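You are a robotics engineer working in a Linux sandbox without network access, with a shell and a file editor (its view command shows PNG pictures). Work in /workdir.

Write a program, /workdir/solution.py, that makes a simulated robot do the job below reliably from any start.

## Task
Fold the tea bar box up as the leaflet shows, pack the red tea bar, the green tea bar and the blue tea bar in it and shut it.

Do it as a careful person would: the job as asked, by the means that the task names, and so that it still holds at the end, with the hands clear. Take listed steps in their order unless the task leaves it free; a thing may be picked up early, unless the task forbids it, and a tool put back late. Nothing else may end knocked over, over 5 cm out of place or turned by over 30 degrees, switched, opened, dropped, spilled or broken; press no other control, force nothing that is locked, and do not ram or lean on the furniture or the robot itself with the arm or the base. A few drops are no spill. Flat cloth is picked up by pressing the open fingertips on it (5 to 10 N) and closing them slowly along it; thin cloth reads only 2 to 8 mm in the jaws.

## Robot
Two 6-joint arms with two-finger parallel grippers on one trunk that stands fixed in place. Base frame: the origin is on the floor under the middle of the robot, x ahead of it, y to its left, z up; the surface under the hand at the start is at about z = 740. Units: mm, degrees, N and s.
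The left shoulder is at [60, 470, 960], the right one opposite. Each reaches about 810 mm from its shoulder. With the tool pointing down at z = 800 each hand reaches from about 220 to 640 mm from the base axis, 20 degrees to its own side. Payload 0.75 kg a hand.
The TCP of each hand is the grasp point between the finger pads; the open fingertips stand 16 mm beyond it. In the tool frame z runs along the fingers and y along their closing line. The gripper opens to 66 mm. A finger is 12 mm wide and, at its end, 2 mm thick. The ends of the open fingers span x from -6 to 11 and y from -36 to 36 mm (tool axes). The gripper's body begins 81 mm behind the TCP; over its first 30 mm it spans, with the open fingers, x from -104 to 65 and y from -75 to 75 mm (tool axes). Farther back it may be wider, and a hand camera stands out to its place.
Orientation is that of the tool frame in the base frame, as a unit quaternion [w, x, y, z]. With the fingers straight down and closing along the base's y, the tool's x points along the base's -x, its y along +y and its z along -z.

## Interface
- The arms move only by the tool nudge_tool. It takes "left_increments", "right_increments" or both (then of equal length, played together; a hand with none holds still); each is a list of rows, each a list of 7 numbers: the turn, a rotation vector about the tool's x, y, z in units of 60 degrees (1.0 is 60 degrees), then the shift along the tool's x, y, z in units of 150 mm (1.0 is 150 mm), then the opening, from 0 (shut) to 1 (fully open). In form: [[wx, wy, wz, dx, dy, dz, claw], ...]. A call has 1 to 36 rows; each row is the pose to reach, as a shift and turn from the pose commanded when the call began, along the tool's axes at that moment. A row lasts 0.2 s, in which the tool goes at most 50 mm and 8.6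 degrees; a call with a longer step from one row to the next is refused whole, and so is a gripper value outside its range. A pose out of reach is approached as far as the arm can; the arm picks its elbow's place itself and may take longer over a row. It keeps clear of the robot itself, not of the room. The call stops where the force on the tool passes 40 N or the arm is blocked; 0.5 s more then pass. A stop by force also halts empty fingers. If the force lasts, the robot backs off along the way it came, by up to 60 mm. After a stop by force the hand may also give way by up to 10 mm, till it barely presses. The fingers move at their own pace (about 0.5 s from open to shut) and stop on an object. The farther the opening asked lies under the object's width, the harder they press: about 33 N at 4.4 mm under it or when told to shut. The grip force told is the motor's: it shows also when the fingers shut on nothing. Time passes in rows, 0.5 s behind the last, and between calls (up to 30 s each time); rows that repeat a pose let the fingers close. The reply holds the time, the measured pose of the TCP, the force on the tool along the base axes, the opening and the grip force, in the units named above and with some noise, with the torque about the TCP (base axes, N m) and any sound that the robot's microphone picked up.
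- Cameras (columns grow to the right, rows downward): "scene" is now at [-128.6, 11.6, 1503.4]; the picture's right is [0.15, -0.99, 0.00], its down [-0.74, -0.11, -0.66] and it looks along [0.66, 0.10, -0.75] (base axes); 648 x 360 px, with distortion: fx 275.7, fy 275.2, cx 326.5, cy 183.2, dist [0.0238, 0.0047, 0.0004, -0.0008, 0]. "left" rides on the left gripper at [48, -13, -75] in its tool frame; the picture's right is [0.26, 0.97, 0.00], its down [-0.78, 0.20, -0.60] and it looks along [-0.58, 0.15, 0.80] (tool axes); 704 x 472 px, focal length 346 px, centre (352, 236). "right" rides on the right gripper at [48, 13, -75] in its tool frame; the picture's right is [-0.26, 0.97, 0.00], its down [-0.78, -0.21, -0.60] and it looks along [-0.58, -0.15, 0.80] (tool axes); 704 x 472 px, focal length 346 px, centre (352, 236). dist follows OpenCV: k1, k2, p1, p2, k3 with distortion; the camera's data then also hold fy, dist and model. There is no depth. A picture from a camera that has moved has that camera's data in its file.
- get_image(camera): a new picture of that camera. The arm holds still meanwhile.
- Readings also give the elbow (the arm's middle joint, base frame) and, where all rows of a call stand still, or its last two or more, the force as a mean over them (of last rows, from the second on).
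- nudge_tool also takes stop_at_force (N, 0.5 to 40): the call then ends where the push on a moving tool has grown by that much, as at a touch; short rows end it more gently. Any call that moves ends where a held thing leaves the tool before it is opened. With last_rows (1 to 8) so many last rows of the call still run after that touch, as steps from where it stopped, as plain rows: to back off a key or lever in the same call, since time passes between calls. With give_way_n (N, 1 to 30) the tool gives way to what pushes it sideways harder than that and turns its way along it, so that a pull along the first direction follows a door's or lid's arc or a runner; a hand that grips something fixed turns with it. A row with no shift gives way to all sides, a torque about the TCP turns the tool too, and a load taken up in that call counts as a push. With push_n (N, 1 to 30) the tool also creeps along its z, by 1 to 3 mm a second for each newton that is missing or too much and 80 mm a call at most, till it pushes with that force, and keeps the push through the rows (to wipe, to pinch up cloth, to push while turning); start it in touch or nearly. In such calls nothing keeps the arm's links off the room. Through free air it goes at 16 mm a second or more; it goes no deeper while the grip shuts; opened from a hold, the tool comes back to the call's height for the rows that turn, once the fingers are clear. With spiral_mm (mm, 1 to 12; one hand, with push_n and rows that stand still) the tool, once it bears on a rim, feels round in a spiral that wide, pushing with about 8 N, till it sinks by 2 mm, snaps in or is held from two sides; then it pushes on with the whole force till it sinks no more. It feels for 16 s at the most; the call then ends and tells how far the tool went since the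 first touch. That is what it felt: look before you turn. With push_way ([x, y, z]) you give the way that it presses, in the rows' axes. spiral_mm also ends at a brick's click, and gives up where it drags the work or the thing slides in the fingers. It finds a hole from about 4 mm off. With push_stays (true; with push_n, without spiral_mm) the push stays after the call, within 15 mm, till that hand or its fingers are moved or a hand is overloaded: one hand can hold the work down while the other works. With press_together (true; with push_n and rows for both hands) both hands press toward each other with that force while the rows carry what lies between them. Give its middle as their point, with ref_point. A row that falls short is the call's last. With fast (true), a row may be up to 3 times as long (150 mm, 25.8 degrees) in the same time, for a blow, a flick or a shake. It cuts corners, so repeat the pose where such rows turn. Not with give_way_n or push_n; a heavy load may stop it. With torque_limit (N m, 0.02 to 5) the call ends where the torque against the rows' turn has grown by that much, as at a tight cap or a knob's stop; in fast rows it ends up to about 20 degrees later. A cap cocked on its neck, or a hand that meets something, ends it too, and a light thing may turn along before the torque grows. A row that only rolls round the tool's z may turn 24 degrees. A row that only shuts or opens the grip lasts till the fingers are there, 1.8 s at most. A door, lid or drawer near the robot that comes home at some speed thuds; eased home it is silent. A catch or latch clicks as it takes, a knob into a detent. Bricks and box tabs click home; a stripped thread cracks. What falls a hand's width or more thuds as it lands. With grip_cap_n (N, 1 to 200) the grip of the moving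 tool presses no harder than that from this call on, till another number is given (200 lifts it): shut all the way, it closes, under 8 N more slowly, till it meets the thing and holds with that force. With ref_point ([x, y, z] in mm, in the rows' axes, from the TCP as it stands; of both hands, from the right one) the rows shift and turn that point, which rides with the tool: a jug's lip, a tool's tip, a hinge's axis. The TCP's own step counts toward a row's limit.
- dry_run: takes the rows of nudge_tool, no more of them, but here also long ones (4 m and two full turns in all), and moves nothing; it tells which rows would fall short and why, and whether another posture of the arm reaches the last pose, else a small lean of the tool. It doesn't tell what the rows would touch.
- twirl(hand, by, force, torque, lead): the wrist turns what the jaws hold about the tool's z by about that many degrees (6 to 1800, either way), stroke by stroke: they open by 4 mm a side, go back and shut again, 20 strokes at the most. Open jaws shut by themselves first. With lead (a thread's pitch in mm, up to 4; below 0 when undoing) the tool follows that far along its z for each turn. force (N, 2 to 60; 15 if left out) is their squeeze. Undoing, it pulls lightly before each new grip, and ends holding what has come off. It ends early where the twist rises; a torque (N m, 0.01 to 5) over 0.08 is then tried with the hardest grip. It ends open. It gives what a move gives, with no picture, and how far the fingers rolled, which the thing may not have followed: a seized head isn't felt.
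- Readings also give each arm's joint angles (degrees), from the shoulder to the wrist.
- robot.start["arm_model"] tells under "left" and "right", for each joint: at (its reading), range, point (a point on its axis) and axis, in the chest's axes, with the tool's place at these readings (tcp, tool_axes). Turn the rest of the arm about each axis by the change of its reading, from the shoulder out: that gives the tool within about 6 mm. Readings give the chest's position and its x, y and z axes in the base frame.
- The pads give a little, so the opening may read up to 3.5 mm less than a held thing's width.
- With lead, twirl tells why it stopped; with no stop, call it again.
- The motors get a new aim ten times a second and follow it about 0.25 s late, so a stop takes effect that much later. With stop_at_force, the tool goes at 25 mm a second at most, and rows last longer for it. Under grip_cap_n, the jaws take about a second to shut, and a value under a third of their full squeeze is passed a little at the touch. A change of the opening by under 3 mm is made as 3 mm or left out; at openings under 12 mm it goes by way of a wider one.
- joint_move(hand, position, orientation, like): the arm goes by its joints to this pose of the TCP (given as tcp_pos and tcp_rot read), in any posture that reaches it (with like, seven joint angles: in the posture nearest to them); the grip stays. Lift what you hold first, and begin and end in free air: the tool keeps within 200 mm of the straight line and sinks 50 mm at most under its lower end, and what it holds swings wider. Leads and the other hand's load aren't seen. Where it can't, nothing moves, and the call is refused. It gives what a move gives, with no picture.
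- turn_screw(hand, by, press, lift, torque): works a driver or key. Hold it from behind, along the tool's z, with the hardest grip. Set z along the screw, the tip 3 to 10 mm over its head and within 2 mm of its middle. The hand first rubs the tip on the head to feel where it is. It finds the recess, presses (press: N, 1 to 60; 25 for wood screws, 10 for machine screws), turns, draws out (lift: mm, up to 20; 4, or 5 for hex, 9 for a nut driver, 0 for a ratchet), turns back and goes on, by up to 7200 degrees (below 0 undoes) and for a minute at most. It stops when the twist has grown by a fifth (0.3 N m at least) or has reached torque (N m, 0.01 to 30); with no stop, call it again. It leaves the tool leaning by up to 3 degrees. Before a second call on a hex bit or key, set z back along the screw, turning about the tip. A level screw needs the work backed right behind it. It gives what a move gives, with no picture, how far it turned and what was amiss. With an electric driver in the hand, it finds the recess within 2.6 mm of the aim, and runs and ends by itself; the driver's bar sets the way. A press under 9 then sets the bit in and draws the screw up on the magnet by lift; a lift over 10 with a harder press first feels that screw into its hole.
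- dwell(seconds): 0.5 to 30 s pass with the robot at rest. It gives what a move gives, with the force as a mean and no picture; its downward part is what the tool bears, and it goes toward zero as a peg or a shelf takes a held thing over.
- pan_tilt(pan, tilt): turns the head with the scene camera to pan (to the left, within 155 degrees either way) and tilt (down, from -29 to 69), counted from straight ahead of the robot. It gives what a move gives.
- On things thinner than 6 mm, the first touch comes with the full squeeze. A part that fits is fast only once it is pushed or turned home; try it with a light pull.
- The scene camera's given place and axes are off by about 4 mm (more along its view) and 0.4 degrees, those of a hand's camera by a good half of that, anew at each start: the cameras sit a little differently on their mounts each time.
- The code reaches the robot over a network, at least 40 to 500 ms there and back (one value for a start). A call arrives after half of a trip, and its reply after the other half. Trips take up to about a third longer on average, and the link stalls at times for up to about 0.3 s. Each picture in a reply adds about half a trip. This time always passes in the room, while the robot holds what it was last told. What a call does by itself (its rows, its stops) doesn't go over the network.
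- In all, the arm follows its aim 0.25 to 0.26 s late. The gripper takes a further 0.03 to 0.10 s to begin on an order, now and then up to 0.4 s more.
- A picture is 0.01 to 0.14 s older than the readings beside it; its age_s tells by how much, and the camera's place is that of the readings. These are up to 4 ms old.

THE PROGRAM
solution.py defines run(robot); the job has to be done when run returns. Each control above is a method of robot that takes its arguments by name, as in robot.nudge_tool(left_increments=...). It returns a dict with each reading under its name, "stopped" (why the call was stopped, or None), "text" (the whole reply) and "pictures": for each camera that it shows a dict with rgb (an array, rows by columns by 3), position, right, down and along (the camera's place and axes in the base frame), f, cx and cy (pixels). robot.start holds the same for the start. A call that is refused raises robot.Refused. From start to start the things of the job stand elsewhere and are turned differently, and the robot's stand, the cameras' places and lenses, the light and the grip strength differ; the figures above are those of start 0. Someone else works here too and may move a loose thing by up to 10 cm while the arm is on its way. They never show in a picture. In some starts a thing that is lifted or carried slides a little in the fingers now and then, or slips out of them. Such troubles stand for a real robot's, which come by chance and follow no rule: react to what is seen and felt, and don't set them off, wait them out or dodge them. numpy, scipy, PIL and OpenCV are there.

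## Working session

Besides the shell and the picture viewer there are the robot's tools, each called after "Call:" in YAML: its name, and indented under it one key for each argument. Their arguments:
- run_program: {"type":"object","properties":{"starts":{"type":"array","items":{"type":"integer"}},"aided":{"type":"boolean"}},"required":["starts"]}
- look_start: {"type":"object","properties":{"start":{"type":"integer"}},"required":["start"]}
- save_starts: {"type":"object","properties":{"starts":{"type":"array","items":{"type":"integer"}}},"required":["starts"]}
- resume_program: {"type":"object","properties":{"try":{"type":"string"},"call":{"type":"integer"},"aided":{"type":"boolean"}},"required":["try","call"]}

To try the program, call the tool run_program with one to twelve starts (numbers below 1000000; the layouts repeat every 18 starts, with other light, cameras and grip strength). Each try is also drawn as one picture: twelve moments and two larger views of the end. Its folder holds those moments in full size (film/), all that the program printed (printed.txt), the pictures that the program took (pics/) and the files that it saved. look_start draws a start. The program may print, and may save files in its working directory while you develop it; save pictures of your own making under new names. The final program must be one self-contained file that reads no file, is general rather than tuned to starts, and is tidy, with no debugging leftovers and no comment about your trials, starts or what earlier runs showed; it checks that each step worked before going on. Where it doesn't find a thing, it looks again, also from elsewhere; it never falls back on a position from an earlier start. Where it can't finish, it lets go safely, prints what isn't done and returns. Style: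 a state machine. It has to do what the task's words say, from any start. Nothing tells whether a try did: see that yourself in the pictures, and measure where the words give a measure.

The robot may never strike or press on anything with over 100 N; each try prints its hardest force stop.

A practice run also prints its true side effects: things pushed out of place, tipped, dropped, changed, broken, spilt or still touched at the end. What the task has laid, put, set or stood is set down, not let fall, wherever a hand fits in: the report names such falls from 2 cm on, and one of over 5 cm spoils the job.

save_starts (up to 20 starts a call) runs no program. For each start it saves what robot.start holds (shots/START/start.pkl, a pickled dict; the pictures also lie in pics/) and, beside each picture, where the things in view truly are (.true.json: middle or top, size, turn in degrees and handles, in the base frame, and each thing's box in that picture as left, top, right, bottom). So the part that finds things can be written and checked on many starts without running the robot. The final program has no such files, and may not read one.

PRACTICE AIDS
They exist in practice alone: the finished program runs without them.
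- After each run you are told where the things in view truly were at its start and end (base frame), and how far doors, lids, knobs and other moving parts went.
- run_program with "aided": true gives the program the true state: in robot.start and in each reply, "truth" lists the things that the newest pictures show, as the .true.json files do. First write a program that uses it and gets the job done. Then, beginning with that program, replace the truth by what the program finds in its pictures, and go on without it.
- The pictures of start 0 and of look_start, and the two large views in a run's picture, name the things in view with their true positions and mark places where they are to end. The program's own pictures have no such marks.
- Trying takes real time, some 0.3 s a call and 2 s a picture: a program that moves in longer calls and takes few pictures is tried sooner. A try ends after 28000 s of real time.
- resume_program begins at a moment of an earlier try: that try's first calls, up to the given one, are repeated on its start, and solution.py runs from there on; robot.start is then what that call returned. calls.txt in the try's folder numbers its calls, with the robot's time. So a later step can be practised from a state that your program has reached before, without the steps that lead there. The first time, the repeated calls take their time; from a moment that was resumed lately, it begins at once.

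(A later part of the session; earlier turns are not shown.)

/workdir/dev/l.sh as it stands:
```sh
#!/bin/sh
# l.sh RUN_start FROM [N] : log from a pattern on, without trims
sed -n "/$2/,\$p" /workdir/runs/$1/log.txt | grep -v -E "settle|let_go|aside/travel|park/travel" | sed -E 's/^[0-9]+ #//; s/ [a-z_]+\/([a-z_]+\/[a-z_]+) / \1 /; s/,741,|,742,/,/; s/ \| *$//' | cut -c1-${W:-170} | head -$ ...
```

View /workdir/runs/066_start0/film.png

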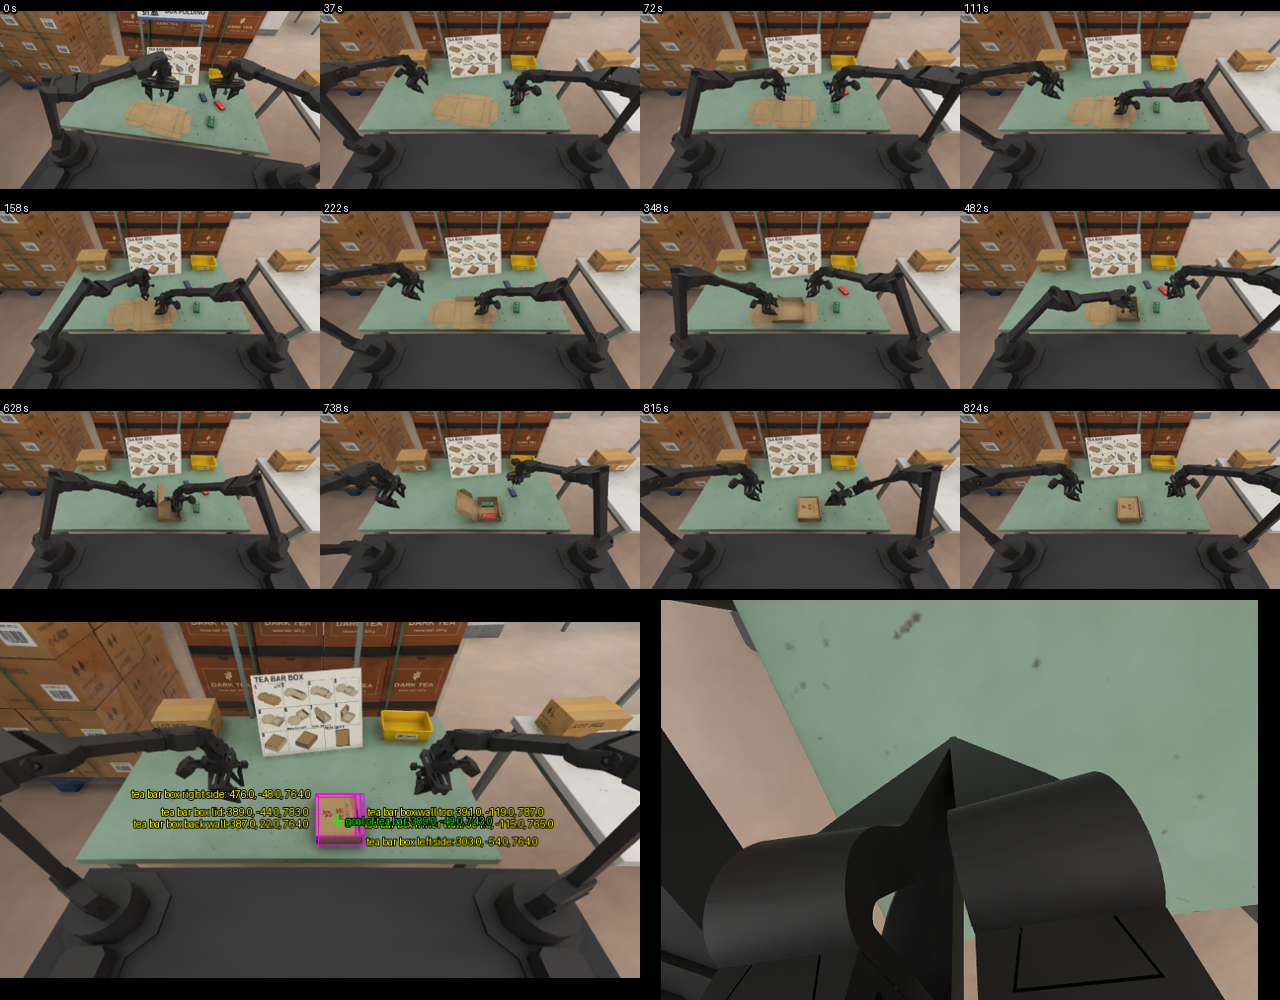

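```bash
cd /workdir; for s in 0 2 3 5; do echo "== $s"; W=150 dev/l.sh 065_start$s "STATE sides" 70 | sed '/STATE front_ears/,$d' | grep -vE "approach|press|release|drag|let_go|travel|lift" | cut -c1-150; done
```

```text
== 0
59 STATE sides
68 SEE hold_for/place_for [386.4  68.   -1.1] err[-1.6  1.3  0.4]
72 SEE sides/hold_for [387.2  68.3  -1. ] err[-1.   1.5  0.4]
75 fold_up/lever L(97,34,4) e(-2,-2,1) F(7,3,12) w66 R(1,-20,3) e(2,1,-1) F(-4,5,24) w66
  REC stopped in row 8 (right hand): the force on the tool passed its limit at 40 N (the readings are from after the stop); the commanded pose is now 
76 fold_up/lever L(85,38,19) e(0,0,0) F(-3,2,-1) w66 R(-1,-22,4) e(0,0,0) F(0,-2,4) w66 | FS=2 box(380,67,2,0) STOP stopped in row 8 (right hand): the
!! sides: stopped in row 8 (right hand): the force on the tool passed its limit at 40 N (the readings are from after the stop); the commanded pose is 
84 STATE sides
91 SEE sides/hold_for [380.5  68.8   1.7] err[ 0.9  2.  -0.3] FS=0/2
95 fold_up/lever L(97,34,4) e(-2,-3,1) F(9,3,12) w66 R(8,-22,3) e(2,-1,-2) F(-3,4,25) w66
96 fold_up/lever L(81,37,28) e(-5,1,-7) F(14,-1,2) w66 R(6,-24,3) e(0,-3,-1) F(-5,0,26) w66 | FS=34 box(374,66,5,0) 
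97 fold_up/lever L(109,37,18) e(3,0,0) F(-4,3,1) w66 R(6,-24,4) e(0,-3,-1) F(-1,-1,29) w66 | FS=12 
98 SEE sides/fold_up [371.6  67.9   5. ] err[-2.8  2.1  0.4] FS=14/12
99 sides/fold_up L(106,40,5) e(3,3,-2) F(3,-3,-1) w66
100 sides/fold_up L(61,38,30) e(8,1,-4) F(11,-4,4) w24 R(13,-24,3) e(0,-3,-1) F(-3,-2,29) w66 | FS=118 
101 sides/fold_up L(61,38,30) e(8,1,-4) F(12,-5,5) w24 R(13,-24,3) e(-1,-3,-1) F(-2,0,28) w66
102 sides/fold_up L(60,38,30) e(7,2,-4) F(13,-6,9) w24 R(12,-23,3) e(-1,-2,-1) F(-5,1,25) w65
103 sides/fold_up L(59,38,29) e(8,2,-3) F(14,-5,11) w24 R(12,-23,3) e(-1,-2,-1) F(-6,0,26) w65 | FS=120 
104 sides/fold_up L(59,39,29) e(8,2,-3) F(16,-4,14) w24 R(12,-23,3) e(-1,-2,-2) F(-7,-3,29) w65
105 sides/fold_up L(58,39,29) e(8,2,-3) F(17,-3,17) w24 R(12,-23,3) e(-1,-2,-2) F(-9,-2,29) w65
106 sides/fold_up L(58,39,29) e(8,2,-2) F(18,-7,17) w24 R(12,-23,3) e(-2,-2,-2) F(-8,-2,29) w65
107 sides/fold_up L(58,39,29) e(8,2,-2) F(19,-5,17) w24 R(12,-23,3) e(-2,-2,-2) F(-9,-3,29) w65
108 sides/fold_up L(84,35,103) e(1,-2,1) F(1,-1,-2) w22 R(12,-23,3) e(-1,-2,-2) F(-1,-2,29) w65 | FS=71 
110 SEE sides/check_fold [371.6  67.8   5.7] err[-1.4  1.6  0. ] FS=71/71 FFE=-30 FBE=5/0
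!! sides: the far side stands at 71 degrees only
116 STATE sides
135 SEE hold_for/place_for [380.4  64.9   1. ] err[-0.9  2.2 -0.1] FS=72 FFE=-30/0 FBE=5/0
140 SEE sides/hold_for [380.7  64.8   1.3] err[-0.9  2.   0.1] FS=72/71 FFE=-30 FBE=5/0
144 sides/fold_up L(54,39,24) e(0,2,-10) F(8,-4,3) w23 R(-2,-19,4) e(-1,1,-1) F(1,5,28) w64 | FS=135 FBE=-2 
145 sides/fold_up L(52,38,23) e(8,2,-2) F(8,-3,7) w23 R(-2,-19,3) e(-2,1,-1) F(0,4,28) w64 | FS=138 FBE=-7 
146 sides/fold_up L(50,39,22) e(7,2,-2) F(12,-6,9) w23 R(-2,-19,3) e(-2,1,-1) F(-1,4,28) w64 | FS=142 FBE=-16 
147 sides/fold_up L(49,39,20) e(7,2,-1) F(11,-4,14) w23 R(-2,-19,3) e(-2,1,-1) F(-3,2,30) w64 | FS=146 FBE=-26 
148 sides/fold_up L(48,39,19) e(7,2,0) F(12,-5,17) w23 R(-2,-19,3) e(-2,1,-1) F(-3,0,31) w64 | FS=150 FBE=-37 
149 sides/fold_up L(45,39,14) e(5,2,-3) F(12,-5,18) w23 R(-2,-19,3) e(-2,1,-1) F(-2,0,31) w64 | FS=160 FBE=-74 
150 sides/fold_up L(83,39,98) e(1,2,-4) F(0,0,0) w22 R(-2,-19,3) e(-2,1,-1) F(1,3,32) w64 | FS=89 FBE=-36 
152 SEE sides/check_fold [380.1  64.6   1.9] err[-0.7  2.   0.3] FS=94/89 FFE=-30 FBE=-33/-36
== 2
75 STATE sides
84 SEE hold_for/place_for [382.6  68.   -2.1] err[3.2 1.7 0.7]
88 SEE sides/hold_for [382.8  68.6  -2.2] err[3.4 2.4 0.5]
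91 fold_up/lever L(99,36,4) e(1,-1,0) F(15,0,10) w66 R(2,-20,4) e(3,1,0) F(-4,2,29) w66
92 fold_up/lever L(86,40,31) e(0,3,-4) F(15,-2,3) w66 R(0,-20,4) e(0,1,-1) F(-4,1,30) w66 | FS=36 box(376,67,-1,0) 
93 fold_up/lever L(106,36,18) e(-1,-1,0) F(-4,2,1) w66 R(0,-21,4) e(0,0,-1) F(0,1,29) w66 | FS=12 
94 SEE sides/fold_up [380.8  69.8  -1.2] err[ 5.   3.2 -0.3] FS=15/12
95 sides/fold_up L(102,37,6) e(0,0,-2) F(4,-4,-1) w66
96 sides/fold_up L(52,37,26) e(-1,0,-8) F(7,-5,2) w22 R(2,-22,4) e(0,0,-1) F(-1,1,31) w66 | FS=135 
97 sides/fold_up L(52,37,26) e(7,0,0) F(9,-5,6) w23 R(2,-22,4) e(0,0,-1) F(-2,-1,31) w66 | FBE=-2 
98 sides/fold_up L(51,37,25) e(7,0,0) F(11,-4,9) w24 R(1,-21,4) e(0,0,-1) F(-4,1,29) w66 | FS=138 FBE=-6 
99 sides/fold_up L(49,36,24) e(6,0,0) F(13,-5,12) w24 R(1,-21,4) e(0,0,-1) F(-4,1,29) w65 | FS=141 FBE=-12 
100 sides/fold_up L(48,37,22) e(6,0,0) F(12,-4,18) w24 R(1,-21,4) e(0,1,-1) F(-4,1,27) w65 | FS=144 FBE=-21 
101 sides/fold_up L(46,37,20) e(5,0,0) F(11,-4,18) w24 R(1,-21,4) e(0,1,-1) F(-3,1,27) w65 | FS=149 FBE=-34 
102 sides/fold_up L(43,36,15) e(2,0,-4) F(13,-5,18) w24 R(1,-21,4) e(0,1,-1) F(-4,-1,27) w65 | FS=159 FBE=-71 
103 sides/fold_up L(81,36,100) e(-2,-1,-2) F(0,1,-1) w22 R(1,-22,4) e(0,0,-1) F(-1,-1,33) w65 | FS=88 FBE=-34 
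105 SEE sides/check_fold [380.4  71.3  -0.2] err[5.2 4.3 0.5] FS=93/88 FFE=-30 FBE=-34/-34
109 fold_up/lever L(-98,40,-1) e(1,4,-5) F(-13,1,1) w66 R(2,-24,4) e(0,-1,-1) F(7,-1,29) w65
  REC stopped in row 4 (right hand): the force on the tool passed its limit at 40 N (the readings are from after the stop); the commanded pose is now 
110 fold_up/lever L(-95,41,0) e(0,0,0) F(1,0,0) w66 R(3,-23,4) e(0,0,0) F(0,1,2) w66 | box(379,66,-2,0) STOP stopped in row 4 (right hand): the force 
!! sides: stopped in row 4 (right hand): the force on the tool passed its limit at 40 N (the readings are from after the stop); the commanded pose is 
118 STATE sides
123 SEE sides/hold_for [382.5  70.5  -1.5] err[3.7 4.9 0.8] FS=93/88 FFE=-30 FBE=-34/-34
127 fold_up/lever L(-97,40,-1) e(2,4,-5) F(-14,-1,2) w66 R(0,-19,4) e(2,0,-1) F(8,4,29) w66
128 fold_up/lever L(-77,41,35) e(9,5,1) F(-6,-1,2) w66 R(0,-19,4) e(2,0,-1) F(6,3,30) w65 | NS=58 
129 fold_up/lever L(-105,36,19) e(2,0,1) F(1,0,-0) w66 R(0,-18,4) e(2,1,-1) F(2,5,28) w65 | NS=29 
130 SEE sides/fold_up [384.   70.2  -1.5] err[5.2 4.6 0.9] NS=16/29 FS=93/88 FFE=-30 FBE=-34/-34
131 sides/fold_up L(-103,36,9) e(-1,0,0) F(-1,2,1) w66
132 sides/fold_up L(-56,37,34) e(-2,0,0) F(-4,0,2) w23 R(-2,-18,4) e(2,1,-1) F(5,6,25) w65 | NS=124 
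133 sides/fold_up L(-53,37,32) e(-3,0,0) F(-7,4,6) w23 R(-1,-18,4) e(2,1,-1) F(5,6,24) w65 | NS=129 
134 sides/fold_up L(-52,37,32) e(-4,0,2) F(-11,7,18) w24 R(-2,-19,4) e(2,1,-1) F(6,6,26) w65
135 sides/fold_up L(-50,37,30) e(-2,0,1) F(-12,4,18) w24 R(-1,-19,4) e(2,0,-1) F(6,3,27) w64 | NS=133 
136 sides/fold_up L(-47,37,28) e(-2,0,2) F(-12,4,22) w24 R(0,-20,4) e(3,-1,-1) F(9,3,26) w64 | NS=137 NFE=-4 NBE=-4 
137 sides/fold_up L(-45,37,26) e(-2,0,2) F(-12,4,25) w24 R(0,-20,4) e(3,-1,-1) F(8,3,26) w64 | NS=141 NFE=-13 NBE=-13 box(379,64,-3,0) 
138 sides/fold_up L(-44,37,25) e(-2,0,3) F(-11,5,24) w24 R(0,-20,4) e(3,-1,-1) F(6,4,27) w64 | NS=145 NFE=-22 NBE=-22 
139 sides/fold_up L(-43,36,22) e(-1,0,2) F(-9,3,25) w24 R(0,-20,4) e(3,-1,-1) F(5,3,27) w64 | NS=149 NFE=-36 NBE=-36 
140 sides/fold_up L(-81,38,102) e(2,1,0) F(0,1,-2) w22 R(0,-19,4) e(3,0,-1) F(2,4,26) w64 | NS=98 NFE=-24 NBE=-24 
142 SEE sides/check_fold [383.5  68.2  -2.2] err[4.3 4.  1.1] NS=86/89 NFE=-26/-24 NBE=-24/-24 FS=92/87 FFE=-30 FBE=-34/-34
== 3
81 STATE sides
85 SEE sides/hold_for [385.1  70.8  -2.5] err[ 1.5  1.2 -0.3]
89 fold_up/lever L(97,35,4) e(-1,-2,1) F(12,1,12) w66 R(1,-20,3) e(1,0,-2) F(-5,0,27) w66
90 fold_up/lever L(49,13,21) e(-37,-23,-14) F(1,-3,-2) w66 R(-1,-21,4) e(-1,-1,-1) F(-6,0,24) w66 | FS=4 box(377,70,0,0) 
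91 fold_up/lever L(105,40,59) e(0,3,0) F(-4,3,0) w66 R(-1,-22,4) e(-1,-2,-1) F(0,-1,26) w66
93 SEE sides/fold_up [379.6  70.8   0.1] err[ 2.   0.4 -0.3] FS=0/4
98 fold_up/lever L(97,33,4) e(-1,-3,1) F(11,1,10) w66 R(3,-21,3) e(-1,-1,-1) F(-7,-2,26) w66
99 fold_up/lever L(84,34,33) e(-2,-2,-2) F(13,-1,3) w66 R(3,-21,4) e(-1,-1,-1) F(-7,-2,26) w66 | FS=45 
100 fold_up/lever L(110,35,21) e(3,-2,3) F(-2,2,0) w66 R(3,-21,4) e(-1,-1,-1) F(0,1,23) w66 | FS=18 
101 SEE sides/fold_up [379.6  71.    0.1] err[ 2.2  0.8 -0.5] FS=15/18
102 sides/fold_up L(105,35,9) e(3,-1,0) F(4,-4,-1) w66
103 sides/fold_up L(56,36,29) e(2,0,-5) F(7,-3,2) w23 R(3,-22,4) e(-1,-1,-1) F(-4,-2,27) w66 | FS=127 
104 sides/fold_up L(56,36,29) e(7,0,-1) F(8,-3,6) w23 R(3,-22,4) e(-1,-1,-1) F(-3,-1,26) w66
105 sides/fold_up L(55,37,29) e(7,0,0) F(10,-4,9) w24 R(3,-21,3) e(-1,-1,-1) F(-4,-2,26) w66
106 sides/fold_up L(55,37,29) e(7,0,0) F(13,-4,12) w24 R(3,-21,3) e(-2,-1,-1) F(-7,-2,25) w66
107 sides/fold_up L(54,37,29) e(7,0,0) F(13,-3,14) w24 R(3,-21,3) e(-2,-1,-1) F(-8,-3,25) w65
108 sides/fold_up L(54,37,28) e(7,1,0) F(13,-2,18) w24 R(3,-21,3) e(-2,-1,-1) F(-8,-2,23) w65 | FS=128 
109 sides/fold_up L(54,37,28) e(7,1,0) F(13,-2,17) w24 R(2,-21,3) e(-2,-1,-1) F(-8,-3,24) w65
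110 sides/fold_up L(53,37,28) e(7,1,0) F(12,-1,19) w24 R(2,-21,3) e(-2,-1,-1) F(-9,-3,24) w65
111 sides/fold_up L(84,36,102) e(1,-1,1) F(-1,-1,-1) w22 R(2,-21,3) e(-2,-1,-1) F(-3,-3,30) w65 | FS=75 
113 SEE sides/check_fold [378.4  71.    0.4] err[ 1.6  0.6 -0.5] FS=74/75 FFE=-30
!! sides: the far side stands at 74 degrees only
119 STATE sides
124 SEE sides/hold_for [378.5  71.1   0.5] err[ 1.7  0.7 -0.5] FS=75/75 FFE=-30
127 sides/fold_up L(58,36,29) e(4,0,-5) F(8,-5,3) w23 R(3,-22,4) e(3,-2,-1) F(-1,3,26) w66 | FS=126 
128 sides/fold_up L(57,36,29) e(8,0,-2) F(8,-5,4) w23 R(3,-22,4) e(3,-2,-1) F(1,2,27) w65
129 sides/fold_up L(56,37,29) e(7,0,-2) F(9,-4,7) w23 R(2,-22,4) e(3,-2,-1) F(-1,3,27) w65
130 sides/fold_up L(56,37,28) e(8,0,-1) F(13,-3,11) w23 R(2,-22,3) e(3,-2,-1) F(-2,3,30) w65 | FS=128 
131 sides/fold_up L(55,37,28) e(7,0,-1) F(15,-5,15) w23 R(2,-22,4) e(3,-1,-1) F(-4,1,28) w65
132 sides/fold_up L(54,37,28) e(7,1,-1) F(16,-5,18) w23 R(2,-22,4) e(2,-1,-1) F(-5,0,28) w64 | FS=129 
133 sides/fold_up L(54,37,28) e(7,1,0) F(16,-4,18) w23 R(2,-22,3) e(2,-2,-1) F(-4,0,29) w64
134 sides/fold_up L(54,38,27) e(8,1,0) F(14,-4,19) w23 R(2,-22,3) e(2,-2,-1) F(-6,1,29) w64
135 sides/fold_up L(82,37,101) e(-1,0,-1) F(-1,1,-1) w22 R(2,-22,4) e(2,-2,-1) F(2,2,28) w65 | FS=77 box(376,70,2,0) 
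137 SEE sides/check_fold [377.4  71.1   0.9] err[ 1.2  0.7 -0.7] FS=76/77 FFE=-30 FBE=6/0
!! sides: the far side stands at 76 degrees only
143 STATE sides
149 SEE sides/hold_for [377.7  71.    1. ] err[ 1.5  1.4 -0.7] FS=76/77 FFE=-30 FBE=6/0
152 sides/fold_up L(54,37,26) e(0,1,-9) F(8,-3,2) w23 R(-1,-20,3) e(-1,0,-1) F(0,4,22) w66 | FS=135 
153 sides/fold_up L(53,38,25) e(7,1,-2) F(9,-5,6) w23 R(-2,-20,3) e(-1,0,-1) F(0,4,23) w66 | FS=137 FBE=-5 
154 sides/fold_up L(51,38,23) e(7,1,-2) F(9,-4,9) w23 R(-2,-20,3) e(-1,0,-1) F(0,3,22) w66 | FS=142 FBE=-14 
155 sides/fold_up L(50,38,22) e(7,1,-1) F(10,-3,13) w23 R(-2,-20,3) e(-1,0,-1) F(0,4,25) w66 | FS=144 FBE=-21 
156 sides/fold_up L(49,38,20) e(7,1,0) F(11,-3,17) w23 R(-2,-20,3) e(-1,0,-1) F(-1,4,24) w66 | FS=148 FBE=-30 
157 sides/fold_up L(47,38,17) e(6,1,-1) F(9,-3,18) w23 R(-2,-20,3) e(-1,0,-1) F(-1,4,25) w66 | FS=154 FBE=-54 
158 sides/fold_up L(46,38,15) e(6,1,-1) F(8,-4,19) w23 R(-2,-20,3) e(-1,0,-1) F(0,3,24) w66 | FS=159 FBE=-74 
159 sides/fold_up L(82,38,99) e(-1,1,-3) F(0,0,-2) w22 R(-2,-20,3) e(-1,0,-1) F(3,4,25) w66 | FS=90 FBE=-36 
161 SEE sides/check_fold [377.2  70.    1.3] err[ 1.6  0.6 -0.5] FS=93/90 FFE=-30 FBE=-38/-36
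170 SEE hold_for/place_for [384.1  65.7   1.4] err[ 3.1  2.4 -0.3] FS=93 FFE=-31/-35 FBE=-38/-36
== 5
57 STATE sides
76 SEE hold_for/place_for [383.2  65.4   0.5] err[-4.8  2.8 -0.3]
82 SEE sides/hold_for [383.6  65.1   0.7] err[-4.2  2.3 -0.1]
88 fold_up/lever L(98,33,3) e(0,-4,-1) F(13,1,10) w66 R(-1,-19,4) e(0,1,-1) F(-7,-2,27) w64
89 fold_up/lever L(83,37,31) e(-3,0,-4) F(14,-2,3) w66 R(-2,-20,4) e(-2,0,-1) F(-4,-1,26) w65 | FS=36 box(382,63,3,0) 
90 fold_up/lever L(108,36,19) e(1,-1,2) F(-3,4,1) w66 R(-2,-20,4) e(-2,0,-1) F(0,-1,27) w65 | FS=13 
91 SEE sides/fold_up [379.6  65.    2.6] err[-2.8  2.4 -0.3] FS=15/13
92 sides/fold_up L(101,36,6) e(-2,0,-3) F(1,-1,-2) w66
93 sides/fold_up L(51,37,26) e(-2,0,-9) F(8,-5,3) w23 R(1,-20,4) e(-2,0,-1) F(-4,-2,28) w65 | FS=135 
94 sides/fold_up L(49,37,24) e(6,0,0) F(6,-3,9) w23 R(1,-20,4) e(-2,0,-1) F(-3,-4,27) w65 | FS=138 FBE=-6 
95 sides/fold_up L(49,36,23) e(6,0,1) F(8,-2,13) w23 R(1,-20,4) e(-2,0,-1) F(-6,-4,28) w64 | FBE=-10 
96 sides/fold_up L(48,36,22) e(6,0,1) F(8,-2,16) w23 R(1,-20,4) e(-2,0,-1) F(-5,-3,26) w64 | FS=142 FBE=-15 
97 sides/fold_up L(47,36,21) e(6,0,1) F(12,-4,19) w24 R(1,-20,4) e(-2,0,-1) F(-6,-3,27) w64 | FS=144 FBE=-21 
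98 sides/fold_up L(45,36,19) e(4,0,0) F(10,-3,19) w23 R(1,-20,3) e(-2,0,-1) F(-5,-2,28) w64 | FS=149 FBE=-35 
99 sides/fold_up L(42,37,14) e(2,0,-5) F(11,-5,15) w24 | FS=159 FBE=-73 
100 sides/fold_up L(85,36,103) e(1,-1,1) F(0,0,-2) w22 R(1,-20,4) e(-2,0,-1) F(-1,-3,30) w64 | FS=88 FBE=-35 
102 SEE sides/check_fold [378.4  66.2   3.6] err[-3.2  3.   0.2] FS=95/88 FFE=-30 FBE=-36/-35
118 SEE hold_for/place_for [384.7  66.4   0.5] err[-3.6  2.7 -0. ] FS=94 FFE=-31/-34 FBE=-36/-35
122 SEE sides/hold_for [384.6  66.4   0.6] err[-4.   2.2  0. ] FS=94/88 FFE=-31 FBE=-35/-35
127 fold_up/lever L(-98,39,3) e(1,2,0) F(-13,3,6) w66 R(0,-19,4) e(0,1,-1) F(8,3,23) w64
128 fold_up/lever L(-80,42,32) e(6,6,-3) F(-11,4,2) w66 R(2,-21,4) e(2,-1,-1) F(5,-1,22) w63 | NS=39 box(395,62,-2,0) 
129 fold_up/lever L(-108,38,17) e(-1,1,0) F(0,-1,0) w66 R(2,-21,4) e(2,-1,-1) F(-2,-4,24) w63 | NS=15 
130 SEE sides/fold_up [389.7  64.3  -1.8] err[-5.5  2.7  0.5] NS=14/15 FS=94/88 FFE=-31 FBE=-35/-35
131 sides/fold_up L(-102,33,9) e(1,-3,1) F(-2,2,1) w66
132 sides/fold_up L(-51,36,36) e(2,-1,1) F(-4,2,2) w22 R(-2,-19,4) e(2,-1,-1) F(2,0,23) w63 | NS=125 
133 sides/fold_up L(-49,36,34) e(-1,-1,4) F(-8,5,11) w23 R(-2,-20,4) e(2,-1,-1) F(3,3,22) w63 | NS=128 
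134 sides/fold_up L(-48,36,34) e(-1,-1,6) F(-12,9,21) w23 R(-1,-20,3) e(3,-2,-1) F(5,1,24) w63
135 sides/fold_up L(-47,36,34) e(-1,-1,6) F(-13,7,22) w23 R(-1,-20,3) e(3,-2,-1) F(7,2,22) w63
136 sides/fold_up L(-44,35,31) e(2,-2,5) F(-10,3,21) w23 R(0,-21,4) e(4,-2,-1) F(7,1,23) w62 | NS=134 box(397,60,-4,0) 
137 sides/fold_up L(-41,35,30) e(2,-2,6) F(-11,4,24) w23 R(0,-21,4) e(5,-3,-1) F(8,1,21) w62 | NS=138 NFE=-6 NBE=-6 
138 sides/fold_up L(-39,35,27) e(3,-2,5) F(-9,5,25) w23 R(1,-21,4) e(5,-3,-1) F(7,2,20) w62 | NS=143 NFE=-16 NBE=-16 
139 sides/fold_up L(-38,34,25) e(3,-2,6) F(-9,3,26) w22 R(1,-21,4) e(5,-3,-1) F(6,4,21) w62 | NS=146 NFE=-26 NBE=-26 
140 sides/fold_up L(-81,36,104) e(2,0,2) F(1,0,-2) w22 R(1,-21,4) e(5,-3,-1) F(2,2,20) w63 | NS=83 NFE=-10 NBE=-10 
142 SEE sides/check_fold [388.6  61.   -4.9] err[-8.8  2.  -0.8] NS=117/83 NFE=-12/-10 NBE=-18/-10 FS=93/88 FFE=-31 FBE=-35/-35
145 SEE sides/check_fold [388.9  60.9  -4.9] err[-8.1  2.1 -0.9] NS=117/83 NFE=-7/-10 NBE=-19/-10 FS=93/88 FFE=-31 FBE=-35/-35
148 SEE sides/check_fold [389.   60.8  -4.9] err[-8.   2.  -0.9] NS=119/83 NFE=-7/-10 NBE=-20/-10 FS=93/88 FFE=-31 FBE=-35/-35
151 SEE sides/check_fold [389.5  60.9  -4.7] err[-7.5  2.3 -0.6] NS=116/83 NFE=-8/-10 NBE=-19/-10 FS=92/88 FFE=-31 FBE=-35/-35
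154 SEE sides/check_fold [390.5  60.8  -4.5] err[-6.5  2.2 -0.3] NS=118/83 NFE=-8/-10 NBE=-21/-10 FS=92/88 FFE=-31 FBE=-35/-35
```

```bash
cd /workdir; for s in 4 2 13 0 7; do echo "== $s"; W=170 dev/l.sh 065_start$s "STATE front_wall" 62 | sed '/STATE wings/,$d' | grep -vE "approach|press|release|drag|let_go|travel|lift|hold_for" | sed -E 's/ L\([^|]*\|/ |/; s/front_wall\///; s/(NS|FS|NBE|FBE)=[-0-9/]+ ?//g' | cut -c1-140 | head -42; done
```

```text
== 4
156 STATE front_wall
165 raise_front/lever L(0,32,5) e(0,0,-1) F(-1,7,24) w0 R(-45,-154,4) e(-1,0,0) F(0,-12,5) w32
166 raise_front/lever | WT=36 IW=18 
167 raise_front/lever | WT=14 IW=3 
168 roll_front/raise_front R(-43,-175,3) e(1,-2,0) F(-1,-2,1) w0
169 roll_front/raise_front R(-41,-82,58) e(3,-3,1) F(-1,-3,3) w66 | FW=84 WT=29 IW=12 NFE=88 FFE=88 
170 roll_front/bend R(-42,-65,47) e(3,-3,1) F(-1,-3,6) w66 | FW=92 WT=43 IW=16 NFE=100 FFE=99 
171 roll_front/bend R(-41,-58,39) e(4,-5,0) F(-1,-3,7) w51 | WT=47 IW=38 NFE=98 
172 roll_front/insist R(-41,-57,37) e(3,-4,-2) F(-1,-4,6) w50 | IW=42 
173 roll_front/insist R(-42,-55,37) e(2,-2,-2) F(0,-4,4) w50
174 roll_front/insist R(-43,-54,38) e(1,-1,-1) F(0,-3,4) w50 | IW=39 
175 roll_front/bend R(-47,-65,34) e(-3,1,-13) F(6,6,0) w21 | FW=88 IW=90 NFE=89 FFE=89 
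176 roll_front/bend R(-47,-64,34) e(-3,1,-5) F(1,-2,9) w22
177 roll_front/bend R(-47,-56,19) e(-2,-2,-3) F(-2,-1,4) w38 | IW=92 
178 roll_front/follow R(-45,-57,12) e(-1,-2,-2) F(-3,-1,2) w36 | WT=45 IW=98 
179 follow/insist R(-45,-56,12) e(-1,-2,-2) F(-1,-2,1) w36
180 follow/insist R(-45,-56,12) e(-1,-1,-2) F(-3,-4,0) w36
181 follow/insist R(-45,-56,12) e(0,-1,-2) F(-2,-5,1) w36
182 roll_front/follow R(-43,-58,8) e(2,-1,2) F(-2,-3,3) w32 | WT=43 IW=105 
  REC stopped in row 1 (right hand): the held thing left the tool; the commanded pose is now the measured one
184 w_rec/recover | IW=104 
185 follow/insist R(-43,-57,4) e(1,0,-2) F(1,2,-1) w33 | WT=41 
  REC stopped in row 1 (right hand): the held thing left the tool; the commanded pose is now the measured one
187 w_rec/recover L(0,31,5) e(0,0,0) F(5,-5,20) w0
188 follow/insist R(-44,-57,4) e(1,0,-2) F(1,2,-1) w33
189 follow/insist R(-45,-57,5) e(0,0,-2) F(1,2,-1) w33 | box(379,63,1,0) 
190 seat_front R(-48,-63,2) e(-3,5,-6) F(5,13,-1) w26 | FW=90 WT=29 IW=123 box(375,59,2,0) 
191 seat_front R(-45,-59,85) e(0,-3,-5) F(0,0,-1) w38 | FW=52 WT=20 IW=68 NFE=84 FFE=82 box(374,62,1,0) 
193 SEE check_fold [377.   61.7   1.3] err[ 3.4 -0.1  0. ] FW=37/52 WT=78/20 IW=100/68 NFE=84/84 FFE=82/82 
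!! front_wall: the front wall stands at 37 degrees only
201 STATE front_wall
208 roll_front R(-43,-53,41) e(2,-6,-4) F(-3,-5,1) w66 | FW=73 WT=26 IW=68 NFE=87 FFE=86 
209 roll_front R(-44,-58,37) e(1,-4,-2) F(1,0,-1) w49 | FW=79 WT=28 IW=75 
  REC stopped in row 9 (right hand): the held thing left the tool; the commanded pose is now the measured one
211 w_rec/recover | FW=90 IW=120 NFE=90 FFE=90 
211 roll_front/bend R(-49,-66,33) e(0,0,0) F(0,2,-1) w18
212 roll_front/bend R(-51,-66,27) e(-7,-1,-11) F(4,8,7) w23 | WT=39 IW=110 
213 roll_front/bend R(-48,-56,18) e(-3,-2,-4) F(-2,-2,1) w38 | FW=86 WT=35 IW=102 
214 roll_front/follow R(-45,-57,11) e(0,-2,-3) F(-1,-1,1) w37 | IW=103 
215 follow/insist R(-45,-57,11) e(0,-2,-2) F(-2,-3,-1) w38
216 follow/insist R(-45,-57,11) e(0,-2,-2) F(-1,-3,1) w38
217 follow/insist R(-45,-56,12) e(0,-2,-2) F(-2,-2,2) w38 | IW=100 
== 2
182 STATE front_wall
191 raise_front/lever L(0,32,4) e(0,0,-1) F(0,4,21) w0 R(-44,-153,4) e(0,1,0) F(-1,-12,7) w32
192 raise_front/lever | WT=36 IW=18 
193 raise_front/lever | WT=13 IW=4 
194 roll_front/raise_front R(-42,-176,3) e(2,-2,-1) F(0,-1,2) w0
195 roll_front/raise_front R(-41,-82,59) e(4,-3,2) F(0,-3,2) w66 | FW=84 WT=28 IW=12 NFE=88 FFE=88 
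196 roll_front/bend R(-41,-64,47) e(4,-3,1) F(-2,-2,5) w66 | FW=92 WT=44 IW=16 NFE=97 FFE=99 
197 roll_front/bend R(-40,-56,39) e(4,-3,0) F(0,0,6) w52 | FW=89 WT=52 IW=36 NFE=95 FFE=95 
198 roll_front/insist R(-40,-55,38) e(4,-2,0) F(-1,-2,5) w51
199 roll_front/insist R(-41,-55,39) e(3,-2,0) F(1,0,4) w51 | FW=90 NFE=96 
200 roll_front/insist R(-43,-54,38) e(2,-1,-1) F(0,-1,4) w51 | FFE=98 
201 roll_front/bend R(-48,-65,36) e(-3,1,-11) F(5,7,2) w20 | FW=87 WT=71 IW=64 NFE=89 FFE=89 
202 roll_front/bend R(-48,-65,34) e(-4,0,-4) F(2,1,9) w21 | WT=76 IW=61 
203 roll_front/bend R(-45,-55,19) e(0,-1,-3) F(-2,-2,3) w38 | WT=79 IW=58 
204 roll_front/follow R(-44,-55,12) e(0,-1,-2) F(0,2,1) w38 | IW=64 
205 follow/insist R(-44,-55,12) e(0,-1,-2) F(-1,0,0) w38
206 follow/insist R(-45,-55,12) e(0,-1,-1) F(0,3,0) w38
207 follow/insist R(-45,-55,13) e(0,-1,-1) F(-1,0,-2) w38
  REC stopped in row 3 (right hand): the held thing left the tool; the commanded pose is now the measured one
209 w_rec/recover | WT=86 
209 roll_front/follow R(-43,-57,9) e(0,0,0) F(1,1,1) w33
210 seat_front R(-43,-68,9) e(1,0,1) F(2,1,1) w8 | FW=90 WT=71 IW=109 
211 seat_front R(-44,-68,3) e(1,0,0) F(0,-1,14) w9 | WT=78 IW=103 
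212 seat_front R(-44,-68,3) e(1,0,0) F(-1,-5,20) w9
213 seat_front R(-44,-68,3) e(1,0,0) F(0,-4,24) w9
214 seat_front R(-49,-64,86) e(-4,1,-4) F(-1,1,-1) w22
216 SEE check_fold [380.5  66.4  -2.4] err[4.1 4.2 0.9] FW=90/90 WT=79/77 IW=100/102 NFE=85/90 FFE=82/90 
!! front_wall: the tabs have not clicked home
224 STATE front_wall
231 seat_front R(-42,-68,8) e(2,1,-1) F(2,4,0) w8
232 seat_front R(-42,-67,5) e(2,1,1) F(-1,-1,12) w9 | WT=80 IW=101  heard: click, click
233 seat_front R(-44,-66,86) e(0,-1,-4) F(0,1,-1) w22 | IW=98 
235 SEE check_fold [381.   65.9  -2.3] err[4.2 3.1 0.9] FW=92/89 WT=79/81 IW=100/98 NFE=87/90 FFE=85 
== 13
244 STATE front_wall
257 raise_front/lever L(1,33,4) e(1,1,-1) F(0,7,25) w0 R(-45,-152,4) e(-1,2,0) F(0,-12,5) w32
258 raise_front/lever | WT=44 IW=16 
259 raise_front/lever | WT=19 IW=2 
260 roll_front/raise_front R(-41,-173,5) e(3,1,2) F(-1,-2,2) w0 | WT=16 
261 roll_front/raise_front R(-41,-77,62) e(4,2,4) F(-1,-3,3) w66 | FW=70 WT=49 IW=14 NFE=86 FFE=84 
262 roll_front/bend R(-41,-62,48) e(4,0,2) F(-1,-1,5) w66 | FW=74 WT=67 FFE=89 
263 roll_front/bend R(-41,-55,41) e(3,-2,2) F(0,-2,6) w52 | FW=78 WT=75 IW=16 NFE=92 FFE=98 
264 roll_front/insist R(-41,-55,38) e(4,-2,-1) F(2,0,6) w51 | WT=80 
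265 roll_front/insist R(-44,-55,38) e(1,-2,-1) F(1,-2,5) w51
266 roll_front/insist R(-44,-54,38) e(1,-2,-1) F(1,-3,5) w51 | IW=14 FFE=99 
267 roll_front/bend R(-47,-65,36) e(-3,0,-11) F(5,2,4) w23 | FW=81 WT=79 IW=43 NFE=89 FFE=92 
268 roll_front/bend R(-47,-65,36) e(-3,0,-3) F(-1,-6,18) w22 | FFE=89 
269 roll_front/bend R(-45,-55,20) e(-1,-1,-2) F(-2,-1,3) w36 | FW=88 WT=93 
270 roll_front/follow R(-45,-56,13) e(0,-1,-1) F(-1,-1,3) w36 | WT=97 IW=49 
271 follow/insist R(-45,-56,13) e(0,-1,0) F(-1,-2,4) w36
272 roll_front/follow R(-44,-55,10) e(0,2,3) F(0,1,5) w32 | IW=52 
273 follow/insist R(-44,-55,7) e(0,2,1) F(1,2,4) w31 | IW=55 
274 follow/insist R(-46,-58,3) e(-1,-1,-3) F(1,4,2) w31 | IW=59 
275 follow/insist R(-46,-59,3) e(-2,-1,-4) F(2,3,0) w32
276 seat_front R(-48,-66,5) e(-3,2,-3) F(3,6,0) w8 | FW=90 WT=71 IW=109 
277 seat_front R(-48,-66,5) e(-3,2,1) F(-3,-3,13) w8
278 seat_front R(-48,-66,4) e(-3,2,1) F(2,1,17) w8 | WT=74 IW=107 
279 seat_front R(-48,-66,4) e(-3,2,1) F(1,1,22) w8 | WT=76 IW=104 
280 seat_front R(-46,-64,87) e(-2,1,-4) F(0,0,-1) w22 | WT=80 IW=99 
282 SEE check_fold [379.1  61.8   0.2] err[-3.5  0.2 -0.1] FW=92/89 WT=79/80 IW=100/99 NFE=87/90 FFE=86/90 
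!! front_wall: the tabs have not clicked home
288 STATE front_wall
300 seat_front R(-44,-67,9) e(0,1,1) F(4,7,0) w8 |  heard: click, click
301 seat_front R(-45,-65,91) e(0,0,1) F(0,0,-2) w22
303 SEE check_fold [379.   61.1   0.4] err[-3.6 -0.3  0.1] FW=92/89 WT=79/81 IW=100/98 NFE=88/90 FFE=87 
== 0
229 STATE front_wall
238 raise_front/lever L(-1,32,4) e(-1,0,-1) F(-1,7,21) w0 R(-45,-153,4) e(-1,0,0) F(-1,-13,5) w31
239 raise_front/lever | WT=34 IW=19 
240 raise_front/lever | WT=12 IW=4 
241 roll_front/raise_front R(-43,-174,4) e(2,-1,1) F(-1,-1,2) w0
242 roll_front/raise_front R(-40,-83,58) e(4,-4,1) F(-1,-3,3) w66 | FW=85 WT=27 IW=12 NFE=88 FFE=89 
243 roll_front/bend R(-41,-64,46) e(4,-3,0) F(-1,-2,6) w66 | FW=92 WT=44 IW=16 NFE=98 FFE=102 
244 roll_front/bend R(-41,-56,40) e(4,-3,1) F(0,-3,6) w50 | WT=51 IW=31 FFE=99 
245 roll_front/insist R(-41,-56,37) e(4,-3,-2) F(-1,-3,5) w50 | IW=35 
246 roll_front/insist R(-41,-54,37) e(3,-2,-2) F(1,-3,4) w50 | WT=53 
247 roll_front/insist R(-42,-54,37) e(3,-1,-2) F(1,-2,4) w50
  REC stopped in row 9 (right hand): the held thing left the tool; the commanded pose is now the measured one
249 w_rec/recover | FW=86 WT=89 IW=40 NFE=89 FFE=89 
249 roll_front/bend R(-48,-66,35) e(0,0,0) F(0,1,1) w20
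250 roll_front/bend R(-47,-66,35) e(-3,-1,-3) F(0,-2,11) w20
251 roll_front/bend R(-40,-57,19) e(4,-3,-3) F(0,1,2) w39 | FW=88 WT=96 
252 roll_front/follow R(-40,-59,13) e(5,-4,0) F(-1,-2,4) w36 | IW=49 
253 follow/insist R(-41,-57,12) e(3,-3,-2) F(-1,-1,3) w36
254 follow/insist R(-41,-57,12) e(3,-3,-2) F(1,0,1) w36
255 follow/insist R(-43,-56,11) e(2,-1,-3) F(2,4,1) w36
256 roll_front/follow R(-45,-57,6) e(0,0,-1) F(0,0,1) w32 | IW=55 
257 seat_front R(-45,-67,5) e(0,1,-3) F(1,6,0) w8 | FW=90 WT=71 IW=109 
258 seat_front R(-45,-67,4) e(0,1,1) F(-2,-1,14) w9 | WT=80 IW=100  heard: click, click
259 seat_front R(-39,-70,85) e(6,-5,-6) F(0,-1,-2) w22 | IW=98 
261 SEE check_fold [380.2  61.5   0.5] err[-1.2  1.1  0.2] FW=91/89 WT=79/81 IW=100/98 NFE=86/90 FFE=86/90 
== 7
198 STATE front_wall
207 raise_front/lever L(2,34,5) e(1,1,0) F(0,7,25) w0 R(-45,-155,4) e(0,-1,0) F(-2,-12,6) w32
208 raise_front/lever | WT=44 IW=15 
209 raise_front/lever | WT=18 IW=1 
210 roll_front/raise_front R(-42,-174,4) e(3,0,1) F(-2,-2,1) w0 | WT=16 
211 roll_front/raise_front R(-40,-80,62) e(4,-1,4) F(-2,-2,2) w66 | FW=78 WT=41 IW=10 NFE=87 FFE=88 
212 roll_front/bend R(-40,-62,49) e(4,0,4) F(0,-1,5) w66 | FW=90 WT=46 IW=13 NFE=95 FFE=94 
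213 roll_front/bend R(-41,-55,40) e(4,-3,1) F(0,0,6) w51 | WT=66 NFE=98 FFE=98 
214 roll_front/insist R(-41,-55,39) e(4,-2,0) F(0,-1,4) w51 | 
215 roll_front/insist R(-41,-55,38) e(3,-2,-1) F(1,-2,4) w51 | WT=69 
216 roll_front/insist R(-42,-54,37) e(2,-2,-1) F(1,-2,4) w50
217 roll_front/bend R(-50,-65,35) e(-5,0,-12) F(4,4,4) w21 | FW=87 WT=98 IW=23 NFE=90 FFE=90 
218 roll_front/bend R(-50,-65,35) e(-5,0,-4) F(0,-2,14) w22 | IW=21 
219 roll_front/bend R(-45,-56,22) e(-1,-1,0) F(-3,-4,6) w36 | FW=90 IW=29 
220 roll_front/follow R(-44,-56,15) e(1,-1,1) F(-1,-1,3) w37 | IW=40 
221 follow/insist R(-44,-56,13) e(1,-1,0) F(-2,-2,4) w37
  REC stopped in row 3 (right hand): the held thing left the tool; the commanded pose is now the measured one
223 w_rec/recover | IW=51 
223 roll_front/follow R(-42,-57,8) e(0,0,0) F(1,0,2) w33
224 seat_front R(-42,-69,9) e(2,-1,1) F(2,3,-5) w8 | WT=71 IW=109 
225 seat_front R(-42,-69,4) e(2,-1,1) F(0,0,10) w9 | WT=81 IW=100  heard: click, click
226 seat_front R(-47,-65,93) e(-2,0,3) F(0,-1,-2) w22 | IW=98 
228 SEE check_fold [379.8  61.1   1.3] err[4.  3.7 0.3] FW=90/89 WT=79/81 IW=100/98 NFE=85/90 FFE=85/90 
```

```bash
cd /workdir; W=170 dev/l.sh 065_start17 "STATE pack" 75 | grep -vE "let_go" | cut -c1-170 | tail -48; ls runs/065_start17/pics | tail -32 | tr '\n' ' '
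```

```text
398 pack/put_in R(-6,-160,35) e(-2,0,-1) F(1,1,-1) w38 | bar(371,-223,779,54,1) 
399 pack/put_in R(-3,-160,38) e(-1,-1,-1) F(2,1,-2) w38 | bar(376,-216,781,-90,9) 
400 pack/put_in R(38,0,66) e(-2,0,-2) F(-2,-2,0) w38 | bar(416,-56,810,-90,9) 
402 pack/put_in R(49,1,13) e(1,1,1) F(-3,-2,0) w38 | bar(427,-54,758,-90,9) 
403 pack/put_in R(52,3,14) e(4,2,1) F(0,-1,0) w43 | bar(428,-54,752,-91,0) 
404 pack/put_in R(38,-1,63) e(-1,-1,-4) F(2,3,-2) w43
405 put_in/lift R(39,2,89) e(-1,1,-1) F(-1,-1,-0) w43
407 SEE pack [379.6 -55.7   0.9] err[ 0.8  0.7 -0. ] FW=92/90 WT=79/80 IW=100/99 BW=32/40 L=11/0 F=49/52 NS=84/89 NFE=87 NBE=93 NWg=92/90 FS=90/90 FFE=88 FBE=93/93 FWg=92
  BAR green (433,-52,84) in box (54,3,0) err(6,3,-4)
408 SEE pack [379.6 -55.8   0.9] err[ 0.8  0.6 -0. ] FW=92/90 WT=79/80 IW=100/99 BW=32/40 L=11/0 F=49/52 NS=84/89 NFE=87 NBE=93 NWg=92/90 FS=90/90 FFE=88 FBE=93/93 FWg=92
  BAR blue (588,-87,34) in box (208,-34,0) err(1,4,1)
  BAR red (333,-52,104) in box (-47,4,0) err(7,2,13)
  BAR green (432,-52,81) in box (52,3,0) err(5,3,-7)
409 press/approach R(207,-33,27) e(-3,1,0) F(0,0,0) w18
410 drag/press R(210,-32,23) e(0,2,1) F(0,0,12) w18
411 drag/press R(210,-32,23) e(0,2,1) F(-2,-2,7) w18
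412 slide_bar/drag R(171,-187,24) e(3,4,2) F(4,3,10) w18 | bar(550,-245,749,-147,0) 
413 drag/insist R(170,-187,24) e(3,3,2) F(2,3,9) w18
414 drag/insist R(168,-190,23) e(0,1,1) F(3,3,8) w18 | bar(547,-248,749,-147,0) 
415 drag/lift R(168,-189,90) e(0,2,0) F(0,0,-1) w18
417 SEE pack [379.6 -55.8   0.9] err[ 0.8  0.6 -0.1] FW=92/90 WT=79/80 IW=100/99 BW=32/40 L=11/0 F=49/52 NS=84/89 NFE=87 NBE=93 NWg=92/90 FS=90/90 FFE=87 FBE=93/93 FWg=92
  BAR blue (549,-245,33) in box (167,-192,0) err(2,4,0)
  BAR red (333,-52,103) in box (-47,5,0) err(7,2,12)
  BAR green (432,-51,92) in box (52,4,0) err(5,4,4)
418 take/travel R(172,-189,83) e(3,1,-1) F(-3,-2,0) w66
420 take/approach R(152,-200,8) e(-1,-2,-1) F(1,1,1) w58
423 pack/take R(150,-198,7) e(-3,0,-2) F(2,1,2) w38
424 pack/put_in R(150,-198,35) e(-2,0,-4) F(0,0,-2) w38 | bar(547,-247,777,-148,0) 
425 pack/put_in R(-2,-157,38) e(-3,0,-1) F(2,1,-2) w38 | bar(394,-206,781,-148,0) 
426 pack/put_in R(-2,-158,34) e(-4,-1,-3) F(-1,0,-1) w38 | bar(377,-237,777,89,1) 
427 pack/put_in R(-1,3,67) e(-2,0,1) F(-3,-4,-1) w38 | bar(378,-76,811,90,0) 
431 pack/put_in R(3,4,11) e(1,0,0) F(0,0,1) w38 | bar(381,-75,755,89,0) 
432 pack/put_in R(2,3,10) e(1,0,-1) F(-1,-1,0) w43 | box(381,-57,1,0) bar(431,-55,752,-92,0) bar(381,-76,752,89,0) 
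433 pack/put_in R(1,2,66) e(-1,-1,0) F(0,0,0) w43
434 put_in/lift R(1,3,91) e(0,-1,1) F(0,0,-2) w43
436 SEE pack [380.3 -55.8   1. ] err[-0.3  0.8 -0.1] FW=92/90 WT=79/80 IW=100/99 BW=32/40 L=10/0 F=49/52 NS=84/89 NFE=87 NBE=93/93 NWg=92/90 FS=91/90 FFE=87 FBE=93 FWg=92
  BAR blue (384,-73,82) in box (4,-17,0) err(3,3,-7)
  BAR red (341,-52,91) in box (-39,4,0) err(14,2,0)
  BAR green (431,-52,88) in box (50,3,0) err(0,3,0)
437 press/approach R(6,-15,24) e(0,3,1) F(1,1,0) w18
438 drag/press R(6,-15,21) e(0,2,3) F(-2,0,11) w18
439 slide_bar/drag R(25,-179,22) e(2,10,4) F(1,6,14) w17 | box(403,-220,0,0) bar(350,-213,752,89,0) bar(453,-219,752,-94,0) bar(401,-239,752,89,0) 
440 drag/insist R(28,-194,22) e(5,-5,4) F(1,1,16) w18 | box(406,-234,-1,0) bar(354,-227,752,88,0) bar(457,-234,752,-95,0) bar(404,-254,752,88,0) 
441 drag/insist R(28,-194,22) e(5,-5,4) F(0,-2,23) w18
442 drag/insist R(28,-194,22) e(6,-5,4) F(0,-2,26) w18
443 drag/lift R(23,-192,86) e(1,-3,-4) F(-1,-1,-1) w18
445 SEE pack [ 408.3 -235.5   -1.5] err[ 2.5 -1.3 -0.1] FW=91/89 WT=79/80 IW=100/99 BW=32/40 L=9/0 F=49/52 NS=84/89 NFE=87 NBE=93/93 NWg=92/90 FS=91/90 FFE=86 FBE=93/93 F
  BAR blue (404,-256,91) in box (-4,-20,0) err(0,-2,3)
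624_scene.json 624_scene.png 639_scene.json 639_scene.png 640_scene.json 640_scene.png 652_scene.json 652_scene.png 664_scene.json 664_scene.png 676_scene.json 676_scene.png 678_right.json 678_right.png 693_scene.json 693_scene.png 695_right.json 695_right.png 708_scene.json 708_scene.png 710_right.json 710_right.png 722_scene.json 722_scene.png 724_right.json 724_right.png 736_scene.json 736_scene.png 738_right.json 738_right.png 753_scene.json 753_scene.png 
```

```bash
cd /workdir; grep -n "get_image" runs/065_start17/calls.txt | grep -E "^(41[0-9]|40[0-9]|39[0-9]|38[0-9])" ; ls runs/065_start17/pics/*_right.png | tr '\n' ' '; sed -n 415,423p runs/065_start17/calls.txt | cut -c1-120
```

```text
390:390 637.9 s get_image
391:391 638.8 s get_image
393:393 643.3 s get_image
407:407 667.9 s get_image
408:408 668.8 s get_image
417:417 686.0 s get_image
419:419 690.3 s get_image
runs/065_start17/pics/000_right.png runs/065_start17/pics/015_right.png runs/065_start17/pics/017_right.png runs/065_start17/pics/019_right.png runs/065_start17/pics/082_right.png runs/065_start17/pics/084_right.png runs/065_start17/pics/087_right.png runs/065_start17/pics/089_right.png runs/065_start17/pics/200_right.png runs/065_start17/pics/210_right.png runs/065_start17/pics/283_right.png runs/065_start17/pics/405_right.png runs/065_start17/pics/422_right.png runs/065_start17/pics/448_right.png runs/065_start17/pics/678_right.png runs/065_start17/pics/695_right.png runs/065_start17/pics/710_right.png runs/065_start17/pics/724_right.png runs/065_start17/pics/738_right.png 415 683.5 s nudge_tool
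416 685.9 s nudge_tool
417 686.0 s get_image
418 690.2 s nudge_tool
419 690.3 s get_image
420 692.2 s nudge_tool
421 693.0 s nudge_tool
422 693.8 s nudge_tool
423 696.2 s nudge_tool
```

```bash
cd /workdir; python3 - <<'EOF'
import cv2, numpy as np
ims=[cv2.imread(f'runs/065_start17/pics/{n}_right.png') for n in ('405','422','448')]
cv2.imwrite('/tmp/m.png', cv2.resize(np.hstack(ims),None,fx=0.66,fy=0.66,interpolation=cv2.INTER_AREA))
EOF
```

```text
(no output)
```

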